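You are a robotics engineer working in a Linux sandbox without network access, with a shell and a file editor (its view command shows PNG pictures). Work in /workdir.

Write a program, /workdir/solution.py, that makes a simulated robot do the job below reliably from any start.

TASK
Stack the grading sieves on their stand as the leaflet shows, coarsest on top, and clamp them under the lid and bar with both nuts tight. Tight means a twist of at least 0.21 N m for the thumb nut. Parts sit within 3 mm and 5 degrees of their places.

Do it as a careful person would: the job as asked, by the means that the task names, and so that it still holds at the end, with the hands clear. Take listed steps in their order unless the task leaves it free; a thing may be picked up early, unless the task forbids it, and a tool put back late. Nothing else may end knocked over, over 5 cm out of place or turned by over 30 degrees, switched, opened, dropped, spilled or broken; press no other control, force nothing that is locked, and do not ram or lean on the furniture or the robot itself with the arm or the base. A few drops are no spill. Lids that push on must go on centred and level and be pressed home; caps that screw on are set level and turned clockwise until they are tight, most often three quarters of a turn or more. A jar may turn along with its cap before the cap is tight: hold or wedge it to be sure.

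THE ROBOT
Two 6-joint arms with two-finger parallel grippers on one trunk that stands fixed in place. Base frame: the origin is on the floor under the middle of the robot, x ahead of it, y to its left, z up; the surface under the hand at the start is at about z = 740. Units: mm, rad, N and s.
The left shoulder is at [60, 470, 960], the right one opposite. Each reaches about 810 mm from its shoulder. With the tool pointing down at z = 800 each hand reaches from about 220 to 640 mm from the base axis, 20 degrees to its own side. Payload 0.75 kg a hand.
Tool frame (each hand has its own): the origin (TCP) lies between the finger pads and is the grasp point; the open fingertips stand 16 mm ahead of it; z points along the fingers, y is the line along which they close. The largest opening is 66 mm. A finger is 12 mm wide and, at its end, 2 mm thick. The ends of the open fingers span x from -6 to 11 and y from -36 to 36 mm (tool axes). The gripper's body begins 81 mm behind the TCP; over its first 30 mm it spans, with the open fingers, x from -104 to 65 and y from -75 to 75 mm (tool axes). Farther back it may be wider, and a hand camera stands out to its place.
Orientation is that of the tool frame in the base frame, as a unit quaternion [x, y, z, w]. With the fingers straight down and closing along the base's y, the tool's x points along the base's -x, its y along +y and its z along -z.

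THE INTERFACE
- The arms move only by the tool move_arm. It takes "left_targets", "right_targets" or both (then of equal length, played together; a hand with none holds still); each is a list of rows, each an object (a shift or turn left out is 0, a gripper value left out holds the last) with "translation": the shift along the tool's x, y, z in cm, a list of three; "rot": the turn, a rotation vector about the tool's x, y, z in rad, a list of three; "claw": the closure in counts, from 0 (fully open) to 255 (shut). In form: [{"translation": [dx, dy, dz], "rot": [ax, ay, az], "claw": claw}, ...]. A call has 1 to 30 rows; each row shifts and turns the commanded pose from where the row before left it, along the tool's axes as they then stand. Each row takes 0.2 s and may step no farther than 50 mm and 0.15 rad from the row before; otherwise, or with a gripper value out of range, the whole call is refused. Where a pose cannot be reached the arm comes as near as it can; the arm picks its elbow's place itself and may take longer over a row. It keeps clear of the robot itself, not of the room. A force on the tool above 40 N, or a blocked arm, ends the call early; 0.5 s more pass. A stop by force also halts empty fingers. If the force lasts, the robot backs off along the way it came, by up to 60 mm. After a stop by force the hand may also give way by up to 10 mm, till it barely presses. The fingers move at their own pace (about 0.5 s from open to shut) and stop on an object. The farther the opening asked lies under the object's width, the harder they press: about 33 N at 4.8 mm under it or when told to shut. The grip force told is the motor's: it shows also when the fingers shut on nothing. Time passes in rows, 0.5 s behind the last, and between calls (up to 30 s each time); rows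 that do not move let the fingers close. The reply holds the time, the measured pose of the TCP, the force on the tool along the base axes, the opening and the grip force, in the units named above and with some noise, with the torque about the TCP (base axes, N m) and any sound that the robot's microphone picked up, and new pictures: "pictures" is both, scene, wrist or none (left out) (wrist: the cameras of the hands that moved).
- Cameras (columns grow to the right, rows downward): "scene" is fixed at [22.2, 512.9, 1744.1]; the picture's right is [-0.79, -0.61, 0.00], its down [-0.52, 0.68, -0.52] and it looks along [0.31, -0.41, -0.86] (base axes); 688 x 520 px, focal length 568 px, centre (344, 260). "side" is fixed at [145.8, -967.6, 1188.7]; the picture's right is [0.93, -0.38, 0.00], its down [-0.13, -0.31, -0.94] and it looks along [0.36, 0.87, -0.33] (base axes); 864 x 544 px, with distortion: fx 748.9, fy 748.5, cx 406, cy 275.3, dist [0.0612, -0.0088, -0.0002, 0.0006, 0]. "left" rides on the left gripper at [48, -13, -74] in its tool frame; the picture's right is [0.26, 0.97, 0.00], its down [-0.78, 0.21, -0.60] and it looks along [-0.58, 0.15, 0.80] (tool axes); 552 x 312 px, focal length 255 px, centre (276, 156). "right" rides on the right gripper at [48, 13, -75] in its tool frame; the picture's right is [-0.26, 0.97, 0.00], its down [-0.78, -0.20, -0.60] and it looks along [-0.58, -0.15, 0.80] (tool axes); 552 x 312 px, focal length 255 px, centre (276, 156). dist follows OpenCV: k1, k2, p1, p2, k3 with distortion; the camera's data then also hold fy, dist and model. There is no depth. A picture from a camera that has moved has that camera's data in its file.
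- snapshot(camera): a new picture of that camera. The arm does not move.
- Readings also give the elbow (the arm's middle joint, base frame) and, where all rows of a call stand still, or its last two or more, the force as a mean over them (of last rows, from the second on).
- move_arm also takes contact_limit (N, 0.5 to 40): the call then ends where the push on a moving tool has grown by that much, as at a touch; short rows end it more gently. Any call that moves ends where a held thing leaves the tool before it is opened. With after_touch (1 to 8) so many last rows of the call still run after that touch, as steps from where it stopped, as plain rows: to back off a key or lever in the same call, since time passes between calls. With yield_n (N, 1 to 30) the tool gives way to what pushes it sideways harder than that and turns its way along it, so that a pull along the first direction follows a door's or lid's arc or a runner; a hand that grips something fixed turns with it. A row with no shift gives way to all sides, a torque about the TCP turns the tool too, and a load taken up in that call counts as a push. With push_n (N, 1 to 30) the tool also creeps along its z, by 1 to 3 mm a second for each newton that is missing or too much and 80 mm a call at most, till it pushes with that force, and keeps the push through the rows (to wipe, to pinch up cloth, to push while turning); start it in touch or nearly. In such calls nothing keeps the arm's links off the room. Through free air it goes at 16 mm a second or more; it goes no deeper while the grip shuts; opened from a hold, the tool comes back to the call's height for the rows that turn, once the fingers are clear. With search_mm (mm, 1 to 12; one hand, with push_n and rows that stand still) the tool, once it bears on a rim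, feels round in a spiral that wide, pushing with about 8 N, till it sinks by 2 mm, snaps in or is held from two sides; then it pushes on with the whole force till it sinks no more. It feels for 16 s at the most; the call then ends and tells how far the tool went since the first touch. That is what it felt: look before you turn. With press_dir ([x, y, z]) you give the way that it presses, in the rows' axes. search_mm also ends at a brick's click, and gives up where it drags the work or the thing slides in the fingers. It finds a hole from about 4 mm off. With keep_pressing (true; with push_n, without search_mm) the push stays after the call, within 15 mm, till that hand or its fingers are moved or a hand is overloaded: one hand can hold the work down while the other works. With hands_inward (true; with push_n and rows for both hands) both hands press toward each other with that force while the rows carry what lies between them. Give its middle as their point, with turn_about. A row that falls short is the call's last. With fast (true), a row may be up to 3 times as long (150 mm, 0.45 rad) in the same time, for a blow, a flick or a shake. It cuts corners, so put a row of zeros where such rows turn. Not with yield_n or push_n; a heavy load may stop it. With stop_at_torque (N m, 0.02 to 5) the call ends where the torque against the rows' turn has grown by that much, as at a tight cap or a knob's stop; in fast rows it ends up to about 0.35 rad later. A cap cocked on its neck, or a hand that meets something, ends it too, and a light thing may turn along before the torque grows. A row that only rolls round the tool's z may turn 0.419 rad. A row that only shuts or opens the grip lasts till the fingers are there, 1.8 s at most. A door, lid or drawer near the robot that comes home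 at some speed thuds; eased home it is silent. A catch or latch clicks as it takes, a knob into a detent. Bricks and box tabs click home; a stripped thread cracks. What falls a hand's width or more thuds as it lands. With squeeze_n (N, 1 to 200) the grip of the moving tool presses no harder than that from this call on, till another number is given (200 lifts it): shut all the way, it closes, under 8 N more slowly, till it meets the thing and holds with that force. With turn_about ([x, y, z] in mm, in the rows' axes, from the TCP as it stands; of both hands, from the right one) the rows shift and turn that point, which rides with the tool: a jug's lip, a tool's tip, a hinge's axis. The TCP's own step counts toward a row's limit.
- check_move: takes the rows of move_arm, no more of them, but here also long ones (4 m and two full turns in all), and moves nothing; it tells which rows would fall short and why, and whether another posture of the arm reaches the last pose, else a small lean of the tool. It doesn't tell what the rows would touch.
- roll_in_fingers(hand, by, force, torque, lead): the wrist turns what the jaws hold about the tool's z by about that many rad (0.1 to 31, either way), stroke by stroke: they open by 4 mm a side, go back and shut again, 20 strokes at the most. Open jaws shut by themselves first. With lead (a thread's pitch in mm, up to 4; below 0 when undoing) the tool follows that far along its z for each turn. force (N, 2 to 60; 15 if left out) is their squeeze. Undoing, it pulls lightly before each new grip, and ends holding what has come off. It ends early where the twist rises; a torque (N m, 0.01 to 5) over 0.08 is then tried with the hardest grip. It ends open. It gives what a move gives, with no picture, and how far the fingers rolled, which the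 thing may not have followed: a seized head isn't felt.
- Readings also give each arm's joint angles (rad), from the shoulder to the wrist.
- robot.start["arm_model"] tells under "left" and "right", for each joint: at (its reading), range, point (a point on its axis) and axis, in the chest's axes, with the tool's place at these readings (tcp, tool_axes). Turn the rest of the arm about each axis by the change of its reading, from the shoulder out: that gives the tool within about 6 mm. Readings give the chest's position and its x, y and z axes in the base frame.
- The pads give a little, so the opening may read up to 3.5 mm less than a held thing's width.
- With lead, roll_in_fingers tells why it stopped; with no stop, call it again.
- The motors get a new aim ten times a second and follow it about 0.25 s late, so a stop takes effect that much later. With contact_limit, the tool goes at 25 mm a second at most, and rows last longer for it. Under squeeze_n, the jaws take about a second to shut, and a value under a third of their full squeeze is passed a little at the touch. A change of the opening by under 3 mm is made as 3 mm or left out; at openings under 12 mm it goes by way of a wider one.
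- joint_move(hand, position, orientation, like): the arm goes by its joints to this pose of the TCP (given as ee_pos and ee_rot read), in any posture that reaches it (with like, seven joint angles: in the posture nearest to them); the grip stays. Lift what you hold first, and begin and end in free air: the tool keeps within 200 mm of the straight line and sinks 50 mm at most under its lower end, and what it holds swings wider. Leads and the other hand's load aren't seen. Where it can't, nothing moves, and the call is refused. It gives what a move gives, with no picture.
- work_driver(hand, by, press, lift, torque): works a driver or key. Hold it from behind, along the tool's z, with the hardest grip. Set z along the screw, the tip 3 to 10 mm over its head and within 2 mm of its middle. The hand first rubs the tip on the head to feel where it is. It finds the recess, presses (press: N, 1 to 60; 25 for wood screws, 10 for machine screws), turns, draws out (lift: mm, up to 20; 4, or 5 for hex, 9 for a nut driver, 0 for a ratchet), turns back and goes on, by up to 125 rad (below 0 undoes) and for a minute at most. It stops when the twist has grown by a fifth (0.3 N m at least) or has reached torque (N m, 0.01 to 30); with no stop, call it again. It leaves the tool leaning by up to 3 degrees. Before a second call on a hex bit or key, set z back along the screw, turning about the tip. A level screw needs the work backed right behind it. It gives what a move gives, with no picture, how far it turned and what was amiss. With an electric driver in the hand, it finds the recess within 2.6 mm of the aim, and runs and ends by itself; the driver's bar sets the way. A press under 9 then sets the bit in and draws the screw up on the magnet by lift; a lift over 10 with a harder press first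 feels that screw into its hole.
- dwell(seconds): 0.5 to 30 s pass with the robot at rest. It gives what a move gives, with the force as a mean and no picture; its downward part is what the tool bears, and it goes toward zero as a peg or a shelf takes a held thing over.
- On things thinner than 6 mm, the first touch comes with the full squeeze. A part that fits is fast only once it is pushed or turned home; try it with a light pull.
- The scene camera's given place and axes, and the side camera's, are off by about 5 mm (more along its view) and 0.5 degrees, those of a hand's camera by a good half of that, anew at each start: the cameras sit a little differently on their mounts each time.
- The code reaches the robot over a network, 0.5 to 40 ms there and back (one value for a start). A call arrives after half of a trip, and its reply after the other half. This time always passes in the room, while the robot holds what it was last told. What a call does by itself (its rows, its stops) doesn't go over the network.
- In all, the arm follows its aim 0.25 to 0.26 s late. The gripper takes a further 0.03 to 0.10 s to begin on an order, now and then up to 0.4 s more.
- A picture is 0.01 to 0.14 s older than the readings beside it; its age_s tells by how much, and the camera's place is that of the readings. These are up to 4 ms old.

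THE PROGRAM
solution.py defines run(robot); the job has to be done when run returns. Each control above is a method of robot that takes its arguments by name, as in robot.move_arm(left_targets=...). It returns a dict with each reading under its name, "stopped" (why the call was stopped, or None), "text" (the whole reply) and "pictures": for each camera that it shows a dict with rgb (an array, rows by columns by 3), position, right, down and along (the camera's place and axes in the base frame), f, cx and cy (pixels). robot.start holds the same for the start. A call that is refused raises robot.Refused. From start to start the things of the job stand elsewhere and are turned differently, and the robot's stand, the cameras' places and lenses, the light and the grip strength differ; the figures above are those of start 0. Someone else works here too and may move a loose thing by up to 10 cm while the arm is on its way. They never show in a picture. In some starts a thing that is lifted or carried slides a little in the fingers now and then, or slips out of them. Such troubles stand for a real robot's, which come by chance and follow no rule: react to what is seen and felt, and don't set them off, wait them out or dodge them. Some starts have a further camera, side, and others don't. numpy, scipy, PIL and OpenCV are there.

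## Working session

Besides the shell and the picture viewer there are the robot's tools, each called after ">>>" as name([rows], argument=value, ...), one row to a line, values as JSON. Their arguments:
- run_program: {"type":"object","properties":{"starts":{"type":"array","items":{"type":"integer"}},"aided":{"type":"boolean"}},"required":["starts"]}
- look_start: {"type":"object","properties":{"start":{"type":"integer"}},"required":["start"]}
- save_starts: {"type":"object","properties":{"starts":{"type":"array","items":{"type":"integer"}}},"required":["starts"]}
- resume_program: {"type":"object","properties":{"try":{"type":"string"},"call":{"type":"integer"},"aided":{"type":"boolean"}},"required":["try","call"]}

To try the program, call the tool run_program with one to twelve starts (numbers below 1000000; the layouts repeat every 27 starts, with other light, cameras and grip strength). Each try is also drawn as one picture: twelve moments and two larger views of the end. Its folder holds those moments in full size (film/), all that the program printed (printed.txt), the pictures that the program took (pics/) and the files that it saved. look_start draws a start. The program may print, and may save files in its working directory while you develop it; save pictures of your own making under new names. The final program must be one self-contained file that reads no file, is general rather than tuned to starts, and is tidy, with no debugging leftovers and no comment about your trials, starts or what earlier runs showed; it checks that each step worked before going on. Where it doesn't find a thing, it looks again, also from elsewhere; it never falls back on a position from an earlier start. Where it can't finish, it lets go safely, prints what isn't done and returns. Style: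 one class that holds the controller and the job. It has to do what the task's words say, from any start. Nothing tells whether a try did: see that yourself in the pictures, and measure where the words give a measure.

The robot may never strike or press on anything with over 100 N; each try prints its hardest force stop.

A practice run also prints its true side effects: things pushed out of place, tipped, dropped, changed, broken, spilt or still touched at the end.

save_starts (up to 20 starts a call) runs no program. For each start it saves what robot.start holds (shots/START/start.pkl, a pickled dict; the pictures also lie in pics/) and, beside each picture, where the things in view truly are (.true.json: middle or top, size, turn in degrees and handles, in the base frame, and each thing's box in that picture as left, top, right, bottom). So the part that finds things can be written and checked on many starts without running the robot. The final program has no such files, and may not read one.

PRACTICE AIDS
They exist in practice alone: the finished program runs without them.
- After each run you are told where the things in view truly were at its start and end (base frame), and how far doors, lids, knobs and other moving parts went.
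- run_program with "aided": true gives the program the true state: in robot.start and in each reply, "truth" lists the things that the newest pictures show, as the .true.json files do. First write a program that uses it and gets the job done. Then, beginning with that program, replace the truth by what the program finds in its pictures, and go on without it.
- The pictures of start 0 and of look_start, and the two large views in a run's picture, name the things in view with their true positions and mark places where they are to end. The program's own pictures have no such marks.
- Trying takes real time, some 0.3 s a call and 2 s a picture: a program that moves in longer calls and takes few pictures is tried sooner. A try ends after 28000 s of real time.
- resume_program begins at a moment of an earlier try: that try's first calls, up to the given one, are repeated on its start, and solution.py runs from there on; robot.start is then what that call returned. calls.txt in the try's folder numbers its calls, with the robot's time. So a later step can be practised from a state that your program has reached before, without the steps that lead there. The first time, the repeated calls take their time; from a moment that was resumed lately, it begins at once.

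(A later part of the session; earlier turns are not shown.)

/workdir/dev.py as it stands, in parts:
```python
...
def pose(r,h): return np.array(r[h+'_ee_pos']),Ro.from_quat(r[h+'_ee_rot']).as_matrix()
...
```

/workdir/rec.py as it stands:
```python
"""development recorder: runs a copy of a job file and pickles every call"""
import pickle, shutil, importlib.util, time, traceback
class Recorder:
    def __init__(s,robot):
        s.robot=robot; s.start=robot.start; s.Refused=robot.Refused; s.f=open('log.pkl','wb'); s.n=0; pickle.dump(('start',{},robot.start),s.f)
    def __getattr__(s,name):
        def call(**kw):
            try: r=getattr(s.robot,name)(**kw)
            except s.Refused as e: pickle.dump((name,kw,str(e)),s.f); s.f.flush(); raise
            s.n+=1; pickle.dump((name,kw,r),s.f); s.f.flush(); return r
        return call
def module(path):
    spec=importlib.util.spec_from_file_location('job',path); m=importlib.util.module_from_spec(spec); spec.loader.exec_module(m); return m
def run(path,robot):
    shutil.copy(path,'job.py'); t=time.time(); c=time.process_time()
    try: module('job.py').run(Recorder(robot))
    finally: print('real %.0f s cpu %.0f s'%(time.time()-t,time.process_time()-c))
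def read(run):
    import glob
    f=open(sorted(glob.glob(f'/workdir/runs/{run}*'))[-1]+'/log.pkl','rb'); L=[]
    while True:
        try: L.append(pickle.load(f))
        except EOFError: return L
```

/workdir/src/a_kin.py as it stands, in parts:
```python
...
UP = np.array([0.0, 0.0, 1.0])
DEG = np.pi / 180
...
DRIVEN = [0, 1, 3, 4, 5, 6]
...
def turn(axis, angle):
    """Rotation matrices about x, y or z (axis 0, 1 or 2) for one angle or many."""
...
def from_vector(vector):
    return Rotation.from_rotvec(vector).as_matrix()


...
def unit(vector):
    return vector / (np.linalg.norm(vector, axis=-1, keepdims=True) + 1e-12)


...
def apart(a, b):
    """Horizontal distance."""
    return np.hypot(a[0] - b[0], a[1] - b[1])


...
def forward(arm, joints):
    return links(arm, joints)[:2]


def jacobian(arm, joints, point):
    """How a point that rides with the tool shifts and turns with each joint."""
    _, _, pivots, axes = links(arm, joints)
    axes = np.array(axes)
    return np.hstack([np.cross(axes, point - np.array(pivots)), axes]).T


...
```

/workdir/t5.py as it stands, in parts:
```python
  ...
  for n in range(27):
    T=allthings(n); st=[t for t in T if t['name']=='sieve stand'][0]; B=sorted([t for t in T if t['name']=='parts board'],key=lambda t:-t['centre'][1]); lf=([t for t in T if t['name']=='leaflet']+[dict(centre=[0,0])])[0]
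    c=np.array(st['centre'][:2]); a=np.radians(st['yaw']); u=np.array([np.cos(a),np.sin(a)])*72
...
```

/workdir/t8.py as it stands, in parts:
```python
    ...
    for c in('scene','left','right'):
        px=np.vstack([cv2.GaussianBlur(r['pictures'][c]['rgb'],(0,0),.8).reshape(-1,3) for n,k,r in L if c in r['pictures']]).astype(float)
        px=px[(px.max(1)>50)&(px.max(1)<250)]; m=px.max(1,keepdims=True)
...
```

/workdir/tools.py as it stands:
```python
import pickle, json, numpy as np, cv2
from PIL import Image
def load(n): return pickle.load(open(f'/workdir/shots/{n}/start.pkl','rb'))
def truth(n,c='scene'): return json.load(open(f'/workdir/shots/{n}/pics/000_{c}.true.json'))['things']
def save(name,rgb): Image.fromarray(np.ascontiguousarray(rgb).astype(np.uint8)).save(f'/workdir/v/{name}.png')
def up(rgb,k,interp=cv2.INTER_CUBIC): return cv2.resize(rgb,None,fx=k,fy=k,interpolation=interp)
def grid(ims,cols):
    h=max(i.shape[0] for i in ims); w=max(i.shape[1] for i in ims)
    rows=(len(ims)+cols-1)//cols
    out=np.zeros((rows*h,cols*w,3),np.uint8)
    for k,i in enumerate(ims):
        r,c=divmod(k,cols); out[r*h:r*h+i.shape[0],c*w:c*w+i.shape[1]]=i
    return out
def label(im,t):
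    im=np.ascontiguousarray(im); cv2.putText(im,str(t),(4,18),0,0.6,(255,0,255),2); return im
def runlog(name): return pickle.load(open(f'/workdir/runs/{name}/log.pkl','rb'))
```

View /workdir/v/a.png

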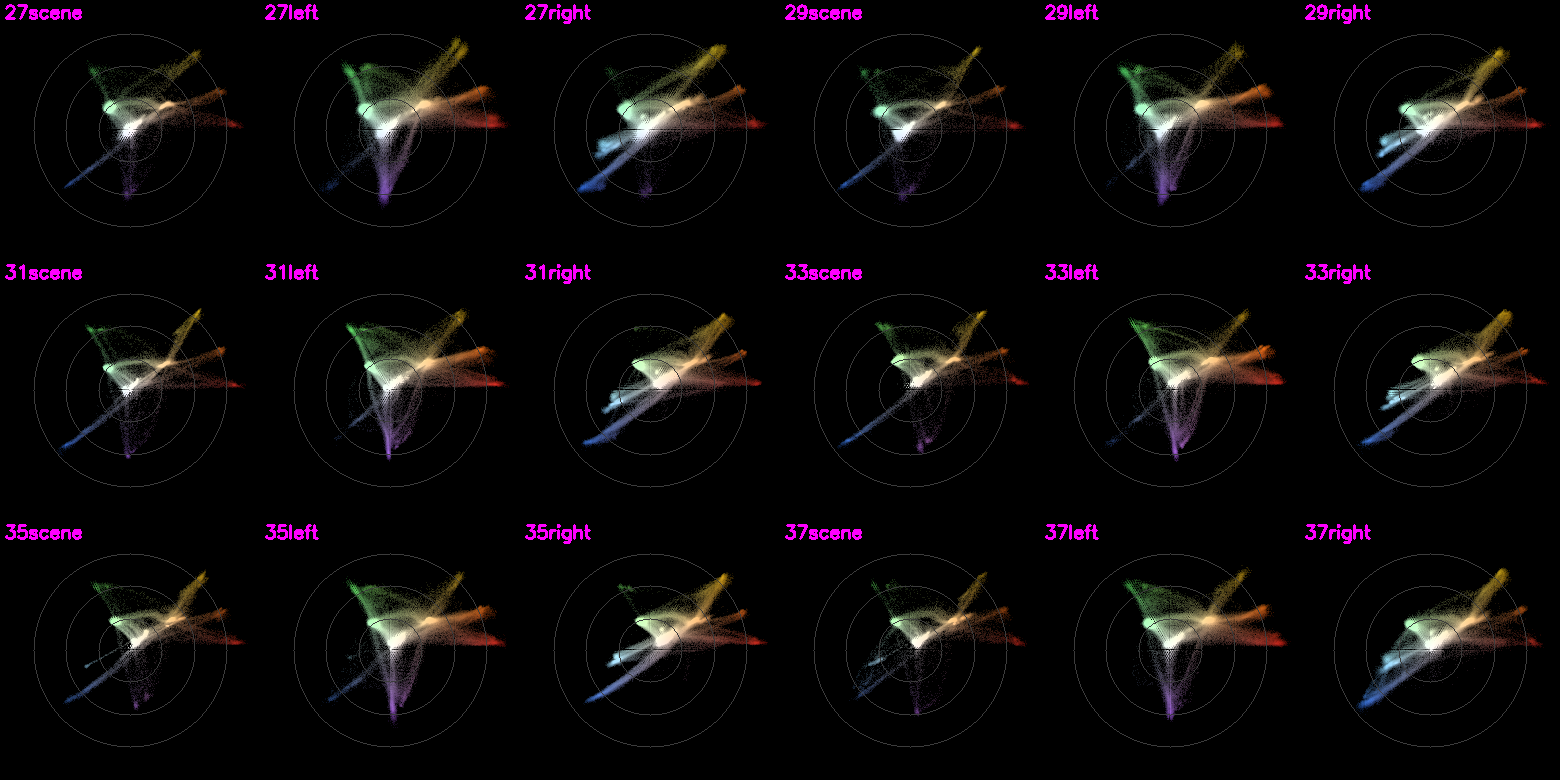

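```bash
cd /workdir; cat > src/b_shapes.py <<'EOF'


# Colours as points in the plane of hue and saturation, after white balance.
PAINTS = {
    'table': (-0.165, 0.17), 'board': (0.30, 0.20), 'grey': (0.01, 0.01), 'tub': (-0.33, -0.12),
    'purple': (-0.01, -0.48), 'blue': (-0.46, -0.42), 'green': (-0.28, 0.46),
    'yellow': (0.53, 0.58), 'orange': (0.71, 0.31), 'red': (0.80, 0.05),
}
LABELS = list(PAINTS)
TABLE_RGB = np.array([0.735, 1.0, 0.80])
SIEVES = ['purple', 'blue', 'green', 'yellow', 'orange', 'red']     # finest to coarsest

# The things, each measured from the middle of its foot.
TABLE, BOARD = 740.0, 748.0
RADIUS, BORE, RIM, SKIRT = 49.2, 47.0, 29.0, 7.0
PITCH = RIM - SKIRT
BASE, POST, COLLAR, STUD = np.array([95.0, 65.0, 20.0]), 72.0, 201.0, 229.0
BAR, BAR_LIFT = np.array([88.0, 13.0, 10.0]), 7.0
LID_RADIUS, LID_TOP, KNOB_RADIUS, KNOB_TOP = 50.0, 8.0, 14.0, 25.0
NUT_RADIUS, NUT_TOP = 15.0, 16.0
MIDDLE = {'sieve': 18.0, 'pan': 18.0, 'lid': 8.0, 'bar': 8.0, 'nut': 10.0, 'stand': 20.0}

# The grid of the plan views of the table.
CELL = 3.0
GRID_X, GRID_Y = np.meshgrid(np.arange(150, 1000, CELL), np.arange(-800, 1000, CELL), indexing='ij')


def chroma(rgb):
    red, green, blue = np.moveaxis(rgb, -1, 0)
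    return np.stack([red - (green + blue) / 2, 0.866 * (green - blue)], -1) / (rgb.max(-1, keepdims=True) + 2)


def sample(image, pixels):
    """An image's values at any array of (column, row) places."""
    flat = pixels.reshape(-1, 2).astype(np.float32)
    padded = np.resize(flat, (len(flat) // 1000 + 1, 1000, 2))
    values = cv2.remap(image, padded, None, cv2.INTER_LINEAR, borderMode=cv2.BORDER_REPLICATE)
    return values.reshape(-1, *image.shape[2:])[:len(flat)].reshape(pixels.shape[:-1] + image.shape[2:])


def circle(radius, height, middle=(0.0, 0.0), count=72):
    """An outline is an array of [point, tangent, way out of the surface] rows."""
    out = turn(2, np.arange(count) * 2 * np.pi / count)[..., 0]
    return np.stack([radius * out + [*middle, height], np.cross(UP, out), out], 1)


def line(start, end, out):
    start, end = np.array(start, float), np.array(end, float)
    count = max(3, int(np.linalg.norm(end - start) / 5))
    points = start + np.outer((np.arange(count) + 0.5) / count, end - start)
    return np.stack(np.broadcast_arrays(points, unit(end - start), np.array(out, float)), 1)


def faces(outline, eye):
    return np.einsum('ij,ij->i', outline[:, 2], eye - outline[:, 0]) > 0


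def wall(top, drop, eye):
    """The silhouette of an upright wall: its foot where it faces the eye, else its top."""
    outline = top.copy()
    outline[faces(top, eye), 0, 2] -= drop
    return outline


def hollow(radius, height, depth, eye, middle=(0.0, 0.0), count=72):
    """The silhouette of the inside of a round wall, less what its near side hides."""
    outline = wall(circle(radius, height, middle, count) * [[1], [1], [-1]], depth, eye)
    points = outline[:, 0]
    at_rim = points + (eye - points) * ((height - points[:, 2]) / (eye[2] - points[:, 2]))[:, None]
    return outline[np.linalg.norm(at_rim[:, :2] - middle, axis=1) < radius + 0.01]


def rectangle(size):
    x, y, z = size
    return np.vstack([line((k * x, -y, z), (k * x, y, z), (k, 0, 0)) for k in (1, -1)]
                     + [line((-x, k * y, z), (x, k * y, z), (0, k, 0)) for k in (1, -1)])


def rod(middle, radius, low, high, eye):
    side = unit(np.cross(UP, eye - [*middle, 0]))
    return np.vstack([line(k * radius * side + [*middle, low], k * radius * side + [*middle, high], k * side)
                      for k in (1, -1)])


def outlines(part, eye):
    """The edges that a part shows to an eye in its own frame, each with the test that finds it."""
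    if part.kind == 'sieve':
        return [(part.name, wall(circle(RADIUS, RIM), PITCH, eye)), (part.name, hollow(BORE, RIM, PITCH - 1, eye))]
    if part.kind == 'pan':
        return [('light', wall(circle(RADIUS, RIM), PITCH, eye))]
    if part.kind == 'lid':
        return [('light', wall(circle(LID_RADIUS, LID_TOP), 2, eye)),
                ('dark', wall(circle(KNOB_RADIUS, KNOB_TOP, count=36), KNOB_TOP - LID_TOP, eye))]
    if part.kind == 'bar':
        return [('grey', wall(rectangle(BAR), BAR[2], eye))] + [
            ('dark', circle(4.2, BAR[2], (x, 0), 10)) for x in (POST, -POST)]
    if part.kind == 'nut':
        return [('grey', wall(circle(NUT_RADIUS, NUT_TOP, count=48), NUT_TOP, eye))]
    return [('grey', wall(rectangle(BASE), BASE[2], eye)),
            ('dark', np.vstack([wall(circle(51.7, BASE[2] + 4), 4, eye), hollow(47.3, BASE[2] + 4, 4, eye)]))]


def stencil(kind, yaw):
    """Where a part's own colour lies in a plan view, and where the table shows around it."""
    reach = {'stand': 150, 'bar': 114, 'nut': 36}.get(kind, 78)
    x, y = np.mgrid[-reach:reach + 1:CELL, -reach:reach + 1:CELL]
    along, across = np.abs(x * np.cos(yaw) + y * np.sin(yaw)), np.abs(y * np.cos(yaw) - x * np.sin(yaw))
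    if kind in ('stand', 'bar'):
        size = BASE if kind == 'stand' else BAR
        beyond = np.maximum(along - size[0], across - size[1])
    else:
        beyond = np.hypot(x, y) - (NUT_RADIUS if kind == 'nut' else RADIUS)
    if kind == 'sieve':
        return abs(beyond + 1) < 2.5, (beyond < -25) | (abs(beyond - 22) < 5)
    return beyond < -3, abs(beyond - 13) < 5


def finger(width, side):
    """The corners of one finger in the tool frame."""
    corners = np.array([[-7, 0, 17], [7, 0, 17], [-7, 3, 17], [7, 3, 17], [-24, 0, -58], [24, 0, -58],
                        [-25, 24, -45], [25, 24, -45], [-25, 26, -68], [25, 26, -68]], float)
    return (corners + [0, width / 2, 0]) * [1, side, 1]
EOF
cat > src/d_vision.py <<'EOF'

    # ----- pictures -----

    def develop(self, reply, camera):
        """Turn a camera's picture into a view: balanced colours, colour labels and the fingers' mask."""
        picture = reply['pictures'][camera]
        rgb = cv2.GaussianBlur(picture['rgb'].astype(np.float32), (0, 0), 0.6)
        rgb *= self.white_balance(camera, rgb)
        view = SimpleNamespace(rgb=rgb, chroma=chroma(rgb), focal=picture['f'], arm=None,
                               centre=np.array([picture['cx'], picture['cy']]) - 0.5,
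                               free=np.pad(np.ones(np.array(rgb.shape[:2]) - 6, np.uint8), 3))
        smooth = cv2.GaussianBlur(view.chroma, (0, 0), 0.5)
        view.label = np.linalg.norm(smooth[..., None, :] - np.float32(list(PAINTS.values())), axis=-1).argmin(-1)
        view.eye, view.axes = camera_pose(picture)
        for arm in self.arms:
            if arm.name == camera:
                view.arm, view.joints, view.width = arm, self.reading(arm), self.opening(arm)
                self.aim_view(view)
                self.mask_fingers(view)
        return view

    def white_balance(self, camera, rgb):
        """The gains that give the table top its known colour, kept as a running median for each camera."""
        pixels = rgb[::3, ::3].reshape(-1, 3)
        pixels = pixels[(pixels[:, 1] > 45) & (pixels[:, 1] < 230)]
        ratios = pixels / pixels[:, 1:2]
        ratios = ratios[(ratios[:, 0] < 0.87) & (ratios[:, 2] < 0.93)]
        mode, near = TABLE_RGB, []
        for reach in (0.14, 0.1, 0.06, 0.06):
            near = ratios[np.linalg.norm(ratios - mode, axis=1) < reach]
            mode = np.median(near, 0) if len(near) else mode
        gains = self.gains.setdefault(camera, [])
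        if len(near) > 300:
            gains.append(TABLE_RGB / mode)
        return np.float32(np.median(gains, 0) if gains else np.ones(3))

    def aim_view(self, view):
        """Place a hand's view by the present calibration."""
        arm = view.arm
        view.tcp, view.tool = forward(arm, view.joints + arm.error[:6])
        view.eye = view.tcp + view.tool @ (arm.mount[0] + arm.error[6:9])
        view.axes = view.tool @ from_vector(arm.error[9:]) @ arm.mount[1]

    def mask_fingers(self, view):
        covered = np.zeros_like(view.free)
        for side in (1, -1):
            corners = finger(view.width, side)
            points = (corners[:, None] + np.linspace(0, 1, 25)[:, None, None, None] * (corners - corners[:, None]))
            pixels, depth = self.project(view, view.tcp + points.reshape(-1, 3) @ view.tool.T)
            cv2.fillConvexPoly(covered, cv2.convexHull(np.int32(pixels[depth > 8])), 1)
        dark = (view.label == LABELS.index('grey')) | (view.rgb.max(-1) < 45)
        view.free &= 1 - cv2.dilate(cv2.dilate(covered, np.ones((15, 15))) & dark | cv2.erode(covered, np.ones((15, 15))),
                                    np.ones((5, 5)))

    @staticmethod
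    def project(view, points):
        seen = (points - view.eye) @ view.axes
        return seen[..., :2] / np.maximum(seen[..., 2:], 1) * view.focal + view.centre, seen[..., 2]

    def visible(self, view, points):
        pixels, depth = self.project(view, points)
        return (depth > 20) & (sample(view.free, np.clip(pixels, -5, 5000)) > 0)

    # ----- finding things in plan views -----

    def plan_view(self, views, height, paints):
        """The share of each group of paints at each cell of a level plane, and how well the cell was seen."""
        points = np.dstack([GRID_X, GRID_Y, np.full(GRID_X.shape, height)]).astype(np.float32)
        shares, seen = np.zeros((len(paints),) + GRID_X.shape, np.float32), np.zeros(GRID_X.shape, np.float32)
        for view in views:
            pixels, depth = self.project(view, points)
            pixels = np.clip(pixels, -5, 5000).astype(np.float32)
            label = cv2.remap(np.uint8(view.label + 1) * view.free, pixels, None, cv2.INTER_NEAREST)
            steep = (view.eye[2] - height) / np.linalg.norm(points - view.eye, axis=-1)
            weight = np.where((label > 0) & (depth > 20) & (steep > 0.45), steep ** 6, 0)
            seen += weight
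            for share, group in zip(shares, paints):
                share += weight * np.isin(label, [LABELS.index(paint) + 1 for paint in group])
        return shares / np.maximum(seen, 1e-6), seen

    def candidates(self, part, views, near=None, reach=130):
        """The likeliest poses of a part that lies on the table, best first."""
        paint = part.name if part.kind == 'sieve' else 'grey'
        height = (TABLE + BOARD) / 2 + (MIDDLE[part.kind] if part.kind != 'bar' else 18)
        (own, bare), seen = self.plan_view(views, height, [[paint], ['table', 'board']])
        seen = np.float32(seen > 0)
        if part.kind == 'sieve':
            own, bare = cv2.dilate(own, np.ones((3, 3))) * seen, (1 - own) * seen
        yaws = np.arange(0, 180, 6) * DEG if part.kind in ('stand', 'bar') else [0.0]
        scores = []
        for yaw in yaws:
            score = 1
            for image, kernel in zip((own, bare), stencil(part.kind, yaw)):
                kernel = np.float32(kernel / kernel.sum())
                score = score * cv2.filter2D(image, -1, kernel) / (0.7 * cv2.filter2D(seen, -1, kernel) + 0.3)
            scores.append(score)
        best, which = np.max(scores, 0), np.argmax(scores, 0)
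        if near is not None:
            best[np.hypot(GRID_X - near[0], GRID_Y - near[1]) > reach] = 0
        found = []
        while len(found) < 5 and best.max() > 0.3:
            cell = np.unravel_index(best.argmax(), best.shape)
            place = np.array([GRID_X[cell], GRID_Y[cell], 0.0])
            place[2] = self.surface(place) + (BAR_LIFT if part.kind == 'bar' else 0)
            found.append(SimpleNamespace(place=place, axes=turn(2, yaws[which[cell]]), score=float(best[cell])))
            best[np.hypot(GRID_X - place[0], GRID_Y - place[1]) < (25 if part.kind == 'nut' else 70)] = 0
        return found

    # ----- fitting outlines -----

    def edges(self, view, part, place, axes, window):
        """Search along the part's outline for its edges: the points, their normals and their misses in pixels."""
        steps = np.arange(-window - 2, window + 2.1, 0.5)
        results, total = [], 0
        for test, outline in outlines(part, axes.T @ (view.eye - place)):
            total += len(outline)
            outline = outline @ axes.T
            outline[:, 0] += place
            outline = outline[self.visible(view, outline[:, 0])]
            if not len(outline):
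                continue
            points = outline[:, 0]
            pixels = self.project(view, points)[0]
            along = unit(self.project(view, points + 0.1 * outline[:, 1])[0] - pixels)
            normals = along[:, ::-1] * [1, -1]
            normals *= np.sign(((self.project(view, points + 0.1 * outline[:, 2])[0] - pixels) * normals).sum(1))[:, None]
            across = pixels[:, None] + steps[:, None] * normals[:, None]
            rgb = sample(view.rgb, across)
            change = np.linalg.norm(rgb[:, 2:] - rgb[:, :-2], axis=2)
            if test in ('dark', 'light'):
                likeness = np.log(rgb.min(2) + 10) * (1 if test == 'light' else -1)
            else:
                spread = 0.22 if test == 'grey' else 0.45
                likeness = np.maximum(1 - np.linalg.norm(sample(view.chroma, across) - PAINTS[test], axis=2) / spread, 0)
            drop = likeness[:, :-8] - likeness[:, 8:]
            before, peak, after = change[:, 2:-4], change[:, 3:-3], change[:, 4:-2]
            score = np.sqrt(peak) * np.minimum(drop, 0.8) * np.exp(-0.5 * (steps[4:-4] / window) ** 2)
            score *= (peak >= before) & (peak >= after) & (drop > 0.12) & (sample(view.free, across)[:, 4:-4] > 0)
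            pick = np.arange(len(points)), score.argmax(1)
            miss = steps[4:-4][pick[1]] + 0.25 * (before - after)[pick] / np.minimum((before - 2 * peak + after)[pick], -1e-6)
            results.append(np.column_stack([points, normals, np.where(score[pick] > 0, miss, np.nan)]))
        results = np.vstack(results + [np.zeros((0, 6))])
        return results[:, :3], results[:, 3:5], results[:, 5], total

    def fit(self, view, part, guess, spread, search=12.0):
        """Refine a guessed pose on a view's edges. spread: the guess's shifts and turns that are still likely."""
        place, axes = guess.place, guess.axes
        offset = MIDDLE[part.kind] * UP
        prior = np.linalg.inv(spread) if np.ndim(spread) == 2 else np.diag(1 / np.square(spread))
        widest = np.clip(search * view.focal / np.linalg.norm(place - view.eye), 3, 24)
        moved = np.zeros(6)
        for window in np.geomspace(widest, 2.5, 7):
            points, normals, miss, total = self.edges(view, part, place, axes, window)
            found = np.isfinite(miss)
            if found.sum() < 12:
                return None
            points, normals, miss = points[found], normals[found], miss[found]
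            middle = place + axes @ offset
            pixels, depth = self.project(view, points)
            lever = np.column_stack([normals * view.focal, -((pixels - view.centre) * normals).sum(1)])
            lever = lever / depth[:, None] @ view.axes.T
            rows = np.hstack([lever, np.cross(points - middle, lever)])
            step, scale = np.zeros(6), window * 0.3
            for _ in range(6):
                weight = 1 / (1 + ((miss - rows @ step) / scale) ** 2) ** 2 / scale ** 2
                information = rows.T @ (rows * weight[:, None]) + prior
                step = np.linalg.solve(information, rows.T @ (weight * miss) - prior @ moved)
            moved += step
            axes = from_vector(step[3:]) @ axes
            place = middle + step[:3] - axes @ offset
        good = (abs(miss - rows @ step) < 1.0).sum()
        return SimpleNamespace(place=place, axes=axes, middle=place + axes @ offset, doubt=np.linalg.inv(information),
                               match=good / len(found), share=good / total, view=view)

    # ----- calibration -----

    def remember(self, part, fit):
        """Keep where a hand's camera saw a resting part, as evidence for the calibration."""
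        view = fit.view
        ray = view.axes.T @ (fit.middle - view.eye)
        doubt = view.axes.T @ fit.doubt[:3, :3] @ view.axes * 2 + np.outer(ray, ray) * 0.008 ** 2
        doubt += np.eye(3) * (0.5 ** 2 + ray @ ray * 0.002 ** 2)
        self.sightings.append(SimpleNamespace(view=SimpleNamespace(arm=view.arm, joints=view.joints), ray=ray,
                                              whiten=np.linalg.cholesky(np.linalg.inv(doubt)).T, mark=part.mark))

    def calibrate(self):
        """Find the joints' zero errors and the cameras' seats that make all the sightings agree."""
        marks = list({id(s.mark): s.mark for s in self.sightings}.values())
        column = {id(mark): 24 + 3 * k for k, mark in enumerate(marks)}
        spread = np.tile(np.r_[np.array([1.5, 1.5, 2, 3, 3, 3]) * DEG, [2.0] * 3, [0.3 * DEG] * 3], 2)
        for softness in (30, 10, 4, 2.5, 2.5):
            size = 24 + 3 * len(marks)
            normal, right = np.zeros((size, size)), np.zeros(size)
            normal[:24, :24] = np.diag(spread ** -2)
            right[:24] = -np.concatenate([arm.error for arm in self.arms]) * spread ** -2
            for mark in marks:
                k = column[id(mark)]
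                sure = np.array([100.0, 100.0, mark.doubt]) ** -2
                sure[2] /= 1 + ((mark.height - mark.point[2]) / mark.doubt / softness) ** 2
                normal[k:k + 3, k:k + 3] += np.diag(sure)
                right[k + 2] += sure[2] * (mark.height - mark.point[2])
            for sighting in self.sightings:
                view, arm, point = sighting.view, sighting.view.arm, sighting.mark.point
                self.aim_view(view)
                whiten = sighting.whiten @ view.axes.T
                miss = whiten @ (point - view.eye - view.axes @ sighting.ray)
                rows = whiten @ np.hstack([jacobian(arm, view.joints + arm.error[:6], point)[:3], view.tool,
                                           np.cross(view.tool.T, point - view.eye).T, -np.eye(3)])
                weight = 1 / (1 + miss @ miss / softness ** 2)
                index = np.r_[12 * self.arms.index(arm) + np.arange(12), column[id(sighting.mark)] + np.arange(3)]
                normal[np.ix_(index, index)] += weight * rows.T @ rows
                right[index] += weight * rows.T @ miss
                sighting.miss = np.linalg.norm(miss)
            step = np.linalg.solve(normal, right)
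            for k, arm in enumerate(self.arms):
                arm.error = arm.error + step[12 * k:12 * k + 12]
            for mark in marks:
                mark.point = mark.point + step[column[id(mark)]:][:3]
        self.doubt = np.sqrt(np.diag(np.linalg.inv(normal))[:24])
EOF
cat >> src/a_kin.py <<'EOF'


def camera_pose(picture):
    u, _, v = np.linalg.svd(np.array([picture['right'], picture['down'], picture['along']]).T)
    return np.array(picture['position'], float), u @ v
EOF
cat > vt.py <<'EOF'
"vision test bench"
import rec, tools, time
from tools import save, grid, label, up
src=''.join(open('/workdir/src/'+f).read() for f in('a_kin.py','b_shapes.py'))+'''
class V:
    def __init__(self,start):
        self.now=start; self.gains={}; self.sightings=[]
        self.arms=[SimpleNamespace(name=n,sign=s,shoulder=np.array([60.,-470.*s,960.]),error=np.zeros(12)) for n,s in (('left',-1),('right',1))]
        for a in self.arms:
            p,R=forward(a,self.reading(a)); e,A=camera_pose(start['pictures'][a.name]); a.mount=R.T@(e-p),R.T@A
    def reading(self,arm): return np.array(self.now[arm.name+'_joint angles'])[DRIVEN]
    def opening(self,arm): return self.now[arm.name+'_width']
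    def surface(self,p): return 746.
'''+open('/workdir/src/d_vision.py').read()
exec(src); np.set_printoptions(suppress=True,precision=1,linewidth=200)
COL=np.array([[40,90,60],[220,180,130],[128,128,128],[120,200,230],[150,60,200],[40,80,230],[0,220,0],[240,220,0],[255,130,0],[230,0,0]],'u1')
def views_of(run):
    L=rec.read(run); v=V(L[0][2]); out=[]
    for n,k,r in L:
        if 'left_width' in r: v.now=r
        for c in r['pictures']:
            if c!='side': w=v.develop(r,c); w.name=c; out.append(w)
    T={(t['name'],tuple(t['centre'])):t for n,k,r in L for t in r.get('truth',[])}
    return v,out,list(T.values())
def overlay(v,view,part,pose,im,k,col=(255,0,255)):
    for t,o in outlines(part,pose.axes.T@(view.eye-pose.place)):
        for u in (v.project(view,o[:,0]@pose.axes.T+pose.place)[0]+.5)*k-.5:
            if abs(u).max()<5000: cv2.circle(im,tuple(int(round(a)) for a in u),0 if k<2 else 1,col,-1)
if __name__=='__main__':
    ims=[]
    for s in(27,33,35):
        v,W,T=views_of(f'014_start{s}'); print({c:np.median(g,0).round(2).tolist() for c,g in v.gains.items() if g})
        for w in (W[7],W[16]): ims+=[w.rgb.clip(0,255).astype('u1'),(COL[w.label]*(.35+.65*w.free[...,None])).astype('u1')]
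    save('a',cv2.resize(grid(ims,4),None,fx=.75,fy=.75,interpolation=cv2.INTER_AREA))
EOF
python3 vt.py
```

```text
{'scene': [0.99, 1.0, 0.99], 'right': [1.02, 1.0, 0.96], 'left': [1.02, 1.0, 0.97]}
{'scene': [0.95, 1.0, 1.08], 'right': [0.94, 1.0, 1.05], 'left': [0.97, 1.0, 1.06]}
{'scene': [0.96, 1.0, 1.06], 'right': [0.91, 1.0, 1.06], 'left': [0.97, 1.0, 1.05]}
```

View /workdir/v/a.png

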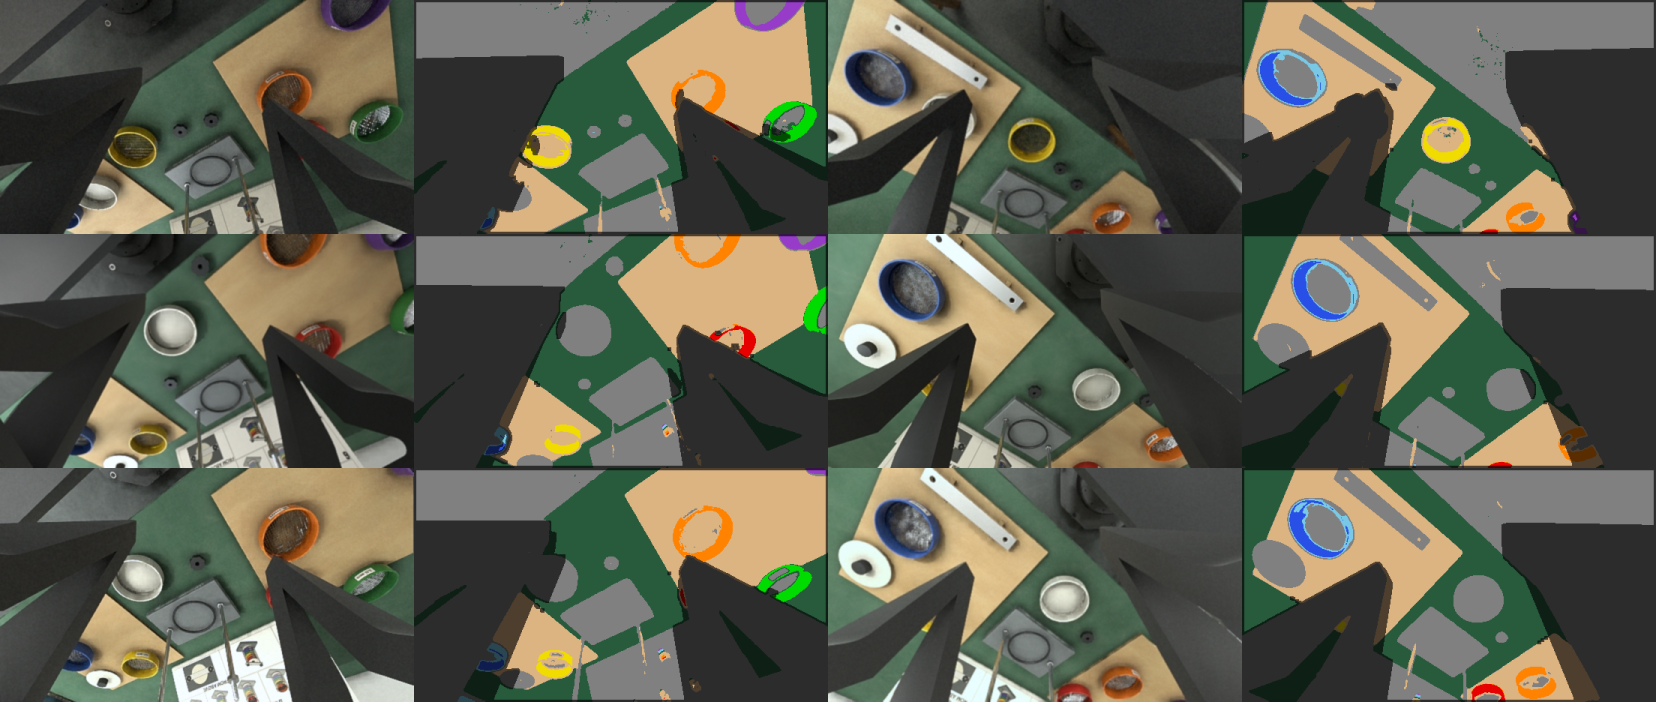

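```bash
cd /workdir; sed -i "s/, 'tub': (-0.33, -0.12),/,/; s/'blue': (-0.46, -0.42)/'blue': (-0.44, -0.41)/" src/b_shapes.py; cat > t9.py <<'EOF'
from vt import *
ims=[]
L7=tools.runlog('007_start9'); L8=tools.runlog('008_start9'); v=V(L8[0]['r'])
P=[l['r'] for l in L7+L8 if 'left' in l['r']['pictures']]
print([r['left_width'] for r in P])
pick=[P[0]]+[r for r in P if r['left_width']<5][:2]+[r for r in P if 28<r['left_width']<32][:1]
for r in pick:
    v.now=r; w=v.develop(r,'left'); im=up((255*(w.rgb.clip(0,255)/255)**.6).astype('u1'),1.5)
    for side in(1,-1):
        c=finger(w.width,side); u=(v.project(w,w.tcp+c@w.tool.T)[0]+.5)*1.5
        for k,p in enumerate(u): cv2.circle(im,tuple(np.int32(p.clip(-3000,3000)).tolist()),3,(255,0,255),-1); cv2.putText(im,str(k),tuple(np.int32(p.clip(-3000,3000)).tolist()),0,.5,(255,255,0))
    cs,_=cv2.findContours(up(w.free,1.5,0),1,2); cv2.drawContours(im,cs,-1,(0,255,255),1); ims.append(im)
save('a',grid(ims,2))
EOF
python3 t9.py
```

```text
[66.0, 40.0, 40.0, 1.4, 1.4, 1.4, 1.4, 1.4, 1.4, 16.3, 40.5, 40.5, 1.7, 1.7, 1.7, 1.7, 1.7, 1.7, 16.7, 66.0, 50.0, 50.0, 25.3, 25.3, 25.3, 25.3, 25.3, 25.3, 25.3, 25.3, 25.3, 40.5, 55.4, 55.4, 29.9, 29.9, 29.9, 29.9, 29.9, 29.9, 29.9, 29.9, 29.9, 29.9, 29.9, 30.4, 66.0, 66.0]
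```

View /workdir/v/a.png

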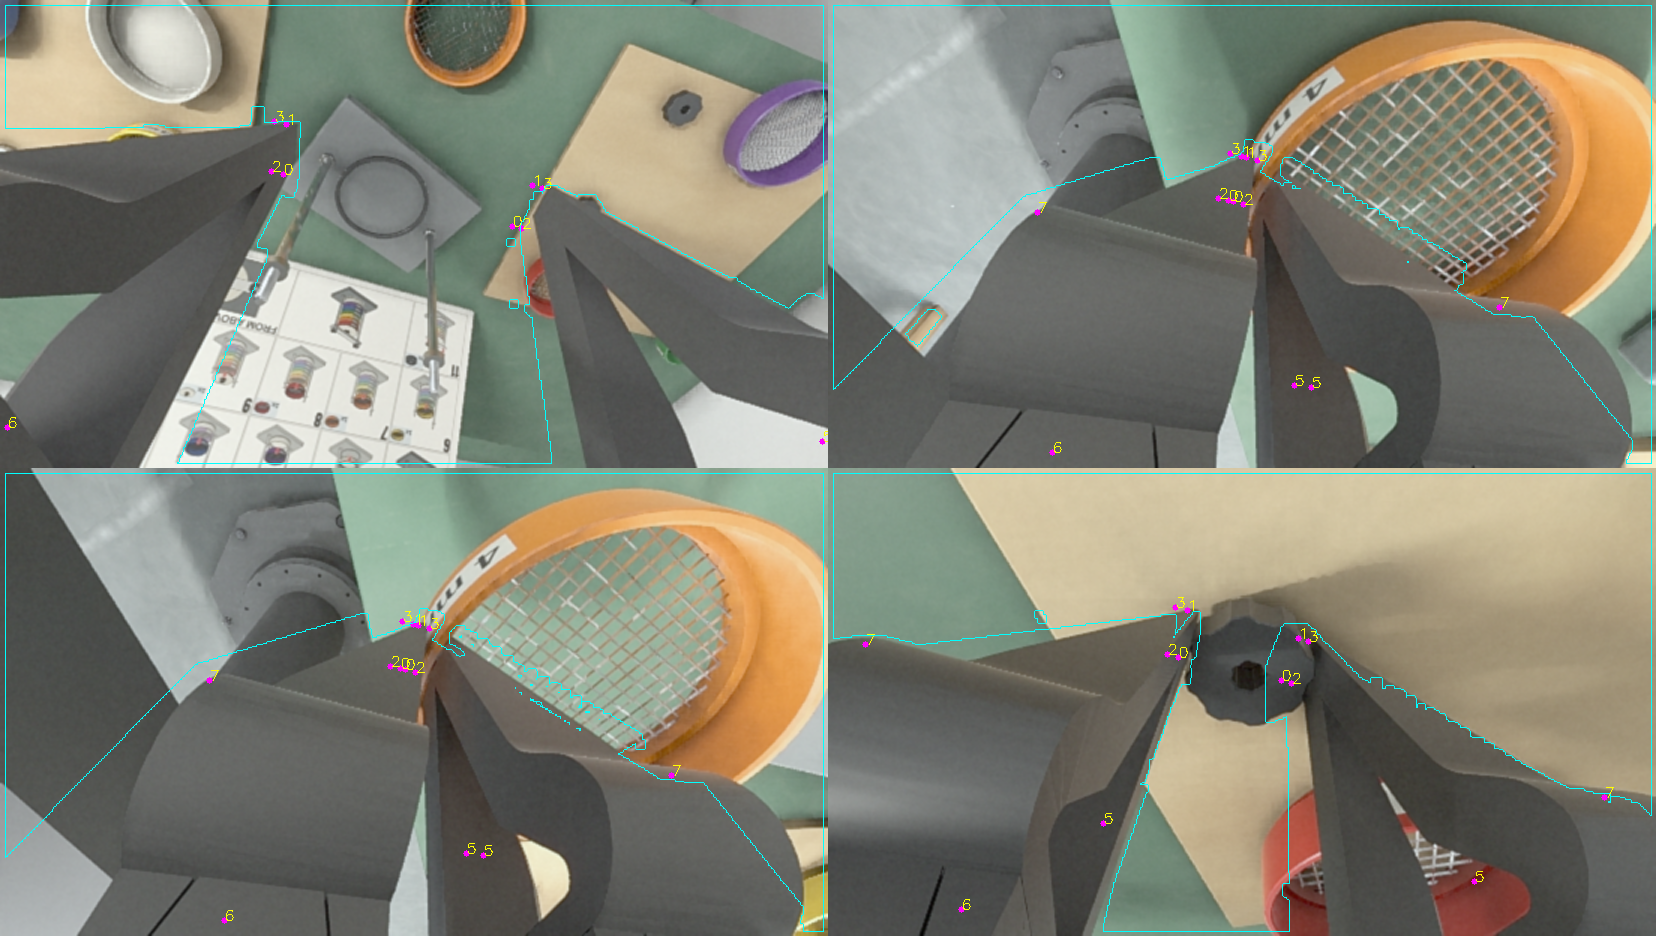

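```bash
cd /workdir; cat > t9.py <<'EOF'
from vt import *
import vt
L7=tools.runlog('007_start9'); v=V(L7[0]['r']); v.arms[0].error=np.r_[np.radians([-0.62,-0.23,0.56,1.99,-0.94,2.4]),-.28,-1.45,-.19,0,0,0]
P=[l['r'] for l in L7 if 'left' in l['r']['pictures']]
part=SimpleNamespace(kind='sieve',name='orange'); ims=[]
old=vt.outlines
def ol(part,eye):
    h=hollow(BORE,RIM,20,eye); return [(part.name,wall(circle(RADIUS,RIM),PITCH,eye)),(part.name,h[h[:,0,2]>28])]
vt.outlines=ol
for i in(1,4):
    v.now=P[i]; w=v.develop(P[i],'left')
    g=SimpleNamespace(place=np.array([328,258,740.]),axes=np.eye(3)) if i<3 else SimpleNamespace(place=w.tcp+w.tool@[0,48,30],axes=np.eye(3))
    f=v.fit(w,part,g,[5,5,5,.05,.05,.01],8); print(f.place-g.place,f.axes[:,2]*57,f.match,f.share)
    k=3; im=up(w.rgb.clip(0,255).astype('u1'),k); overlay(v,w,part,f,im,k)
    for r,z,col in[(47,10,(0,255,255)),(42,10,(0,0,255)),(42,5,(0,255,0))]:
        for u in (v.project(w,circle(r,z)[:,0]@f.axes.T+f.place)[0]+.5)*k-.5: cv2.circle(im,tuple(np.int32(u).tolist()),1,col,-1)
    ims.append(im[:700,700:])
save('a',grid(ims,2))
EOF
python3 t9.py
```

```text
[ 2.8 -0.3 -0.4] [-0.4 -1.1 57. ] 0.6363636363636364 0.5212765957446809
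[0.7 0.5 1.7] [ 3.1 -0.5 56.9] 0.7045454545454546 0.32978723404255317
```

View /workdir/v/a.png

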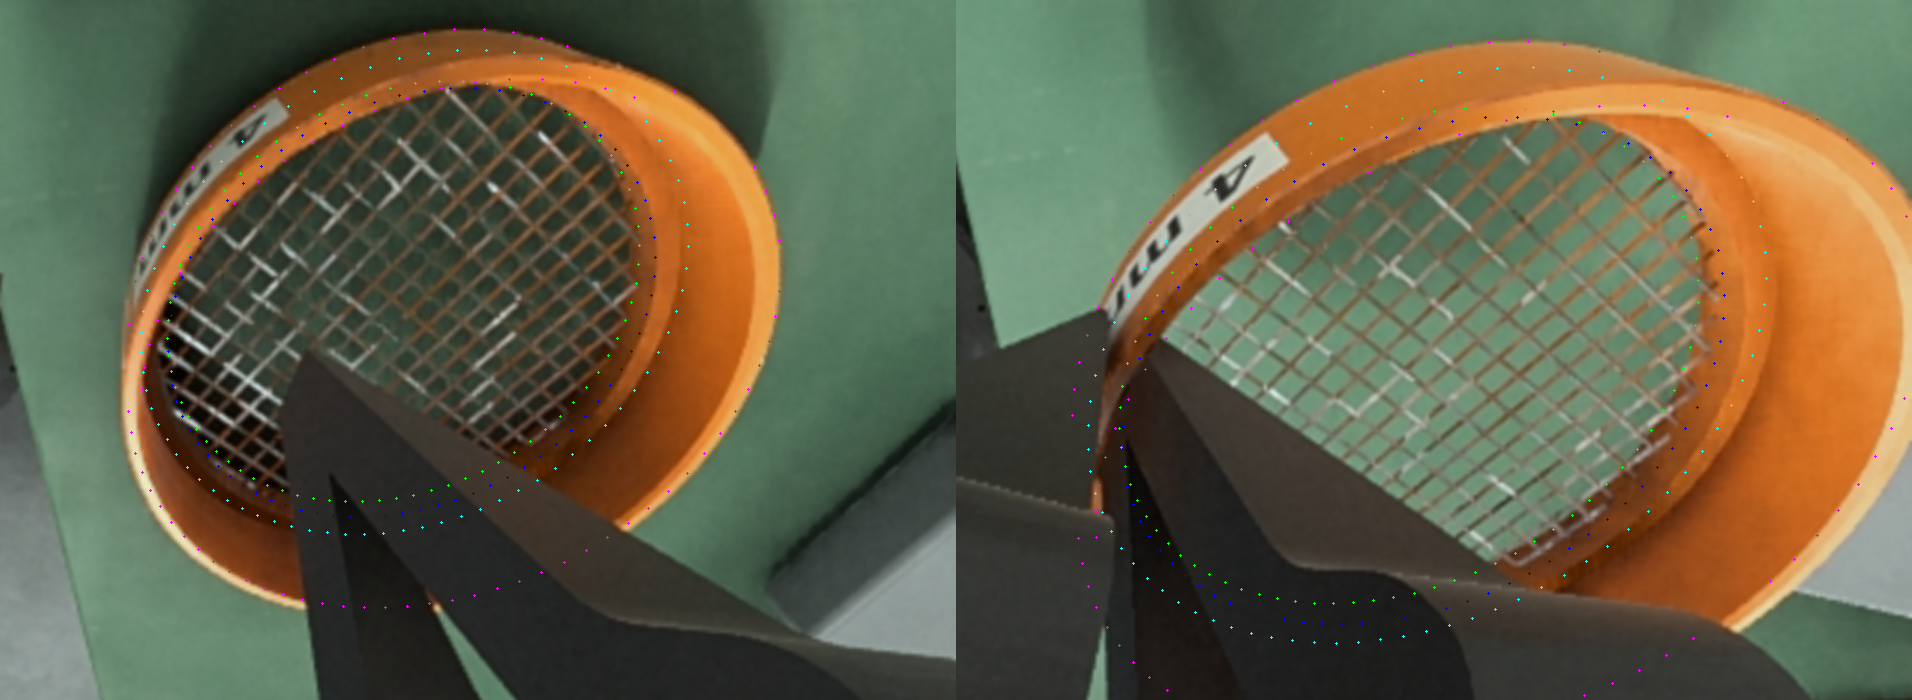

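```bash
cd /workdir; python3 - <<'EOF'
s=open('src/b_shapes.py').read()
a=s.index('def hollow('); b=s.index('def rectangle(')
s=s[:a]+'''def hollow(top, bottom, eye):
    """The silhouette of the inside of a round wall, less what its near side hides."""
    top, bottom, radius = top * [[1], [1], [-1]], bottom * [[1], [1], [-1]], np.hypot(*top[0, 0, :2])
    outline = np.where(faces(top, eye)[:, None, None], bottom, top)
    points = outline[:, 0]
    at_rim = points + (eye - points) * ((top[0, 0, 2] - points[:, 2]) / (eye[2] - points[:, 2]))[:, None]
    return outline[np.hypot(*at_rim[:, :2].T) < radius + 0.01]


'''+s[b:]
s=s.replace("hollow(BORE, RIM, PITCH - 1, eye))]","hollow(circle(BORE, RIM), circle(42, 5), eye))]").replace("hollow(47.3, BASE[2] + 4, 4, eye)","hollow(circle(47.3, BASE[2] + 4), circle(47.3, BASE[2]), eye)").replace("49.2, 47.0, 29.0","49.2, 46.3, 29.0")
open('src/b_shapes.py','w').write(s)
EOF
cat > t10.py <<'EOF'
from vt import *
import sys
def truepos(T,p):
    t=min([t for t in T if t['name'] not in('parts board','leaflet')],key=lambda t:apart(t['centre'],p)); return t
for s in map(int,sys.argv[1:]):
    t0=time.process_time(); v,W,T=views_of(f'014_start{s}'); H=[w for w in W if w.arm]; t1=time.process_time()
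    parts=[SimpleNamespace(kind='sieve',name=n,mark=None) for n in SIEVES]
    for w in H:
        for p in parts:
            if (w.label==LABELS.index(p.name)).sum()<150: continue
            for c in v.candidates(p,[w])[:1]:
                f=v.fit(w,p,c,[15,15,15,.1,.1,.01])
                if f and f.match>.5 and f.share>.35:
                    if p.mark is None: p.mark=SimpleNamespace(point=f.middle,height=747+18,doubt=2.5)
                    v.remember(p,f)
    v.calibrate(); t2=time.process_time()
    print(s,'n',[sum(x.view.arm is a for x in v.sightings) for a in v.arms],'miss',np.percentile([x.miss for x in v.sightings],[50,90,100]),'cpu %.1f %.1f'%(t1-t0,t2-t1))
    for k,a in enumerate(v.arms): print('   ',np.degrees(a.error[:6]),a.error[6:9],np.degrees(a.error[9:]),'+-',np.degrees(v.doubt[12*k:12*k+6]))
    print('   ',*[p.mark.point-truepos(T,p.mark.point)['centre']-[0,0,3.5] for p in parts if p.mark])
EOF
python3 t10.py 27 28 29 30 36
```

```text
27 n [24, 13] miss [1.2 3.  6.4] cpu 1.5 3.3
    [-0.8  0.   0.2  1.5 -0.6  0.7] [ 0.8 -1.2  0.4] [ 0.1 -0.2  0. ] +- [0.2 0.3 0.3 0.1 0.2 0.4]
    [-1.3  0.  -0.1  3.9  0.4  0.2] [-1.4  2.1  0.1] [-0.2 -0.4 -0. ] +- [0.2 0.4 0.5 0.2 0.4 0.4]
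    [ 0.9 -0.   1.9] [ 2.4  2.6 -0.3] [ 1.2  1.6 -0.9] [1.1 2.  4.2] [1.1 0.9 0.5] [ 1.   1.2 -0.3]
28 n [26, 13] miss [1.6 2.3 4.7] cpu 1.4 3.3
    [ 0.1 -0.1 -0.6 -0.6  0.7  2.4] [-0.5  2.6  0.2] [-0.2 -0.4 -0.1] +- [0.2 0.3 0.3 0.1 0.3 0.3]
    [ 0.2 -0.1 -0.2 -0.1 -0.3 -2. ] [-0.8 -0.8 -1.2] [ 0.1 -0.3 -0. ] +- [0.2 0.6 0.7 0.2 0.5 0.4]
    [ 2.1 -1.3  3.4] [ 3.1  1.1 -0.7] [ 3.2 -0.4  2.9] [1.9 0.1 2.6] [3.  0.1 0.1] [ 3.1 -1.2  2.3]
29 n [22, 13] miss [1.2 2.6 2.9] cpu 1.3 2.9
    [ 1.2  0.2  0.  -3.2 -0.6 -3. ] [-2.9 -0.2  0.1] [ 0.1 -0.4  0.1] +- [0.2 0.3 0.3 0.1 0.3 0.3]
    [ 0.3 -0.9  1.  -1.8  1.3 -2.5] [ 2.9  0.9 -2.4] [ 0.2 -0.  -0. ] +- [0.2 0.4 0.6 0.2 0.5 0.4]
    [0.8 0.1 0.3] [-4.3 -4.7 -4.1] [ 1.9 -1.3 -2.1] [-3.5 -1.7  0.2] [-0.   1.1  0.4] [ 0.2 -1.1  0. ]
30 n [21, 13] miss [1.4 2.9 3.7] cpu 1.3 2.9
    [ 0.4 -0.   0.3 -0.5 -0.1 -0.1] [1.3 1.5 1.7] [-0.1 -0.1 -0. ] +- [0.2 0.3 0.4 0.1 0.3 0.3]
    [ 0.9  1.  -0.9 -2.1  2.2  0.9] [-2.1 -0.8  0.4] [ 0.2 -0.   0. ] +- [0.3 0.5 0.6 0.2 0.5 0.4]
    [-0.3 -1.2  1.1] [-5.8 -1.8  0.5] [-0.5 -1.3  0.1] [-5.  -0.8 -1.4] [-0.7 -0.   0.7] [-1.8 -1.8  0.9]
36 n [25, 10] miss [  1.4   3.7 349.1] cpu 1.3 3.1
    [-1.   0.  -0.2  2.1  0.   2.6] [-0.2  0.5 -0.2] [-0.3 -0.2 -0. ] +- [0.2 0.4 0.4 0.1 0.4 0.4]
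    [-0.7 -0.6  0.9  3.2 -1.9  2.3] [ 0.  -1.5 -2.1] [ 0.2 -0.2  0.1] +- [0.3 0.5 0.7 0.2 0.6 0.5]
    [-3.1 -0.8  3.8] [ 3.1  2.8 -1.9] [-4.3  3.  -1.4] [ 1.5  3.1 -0. ] [0.1 1.1 4.3] [-1.3  1.6 -0.5]
```

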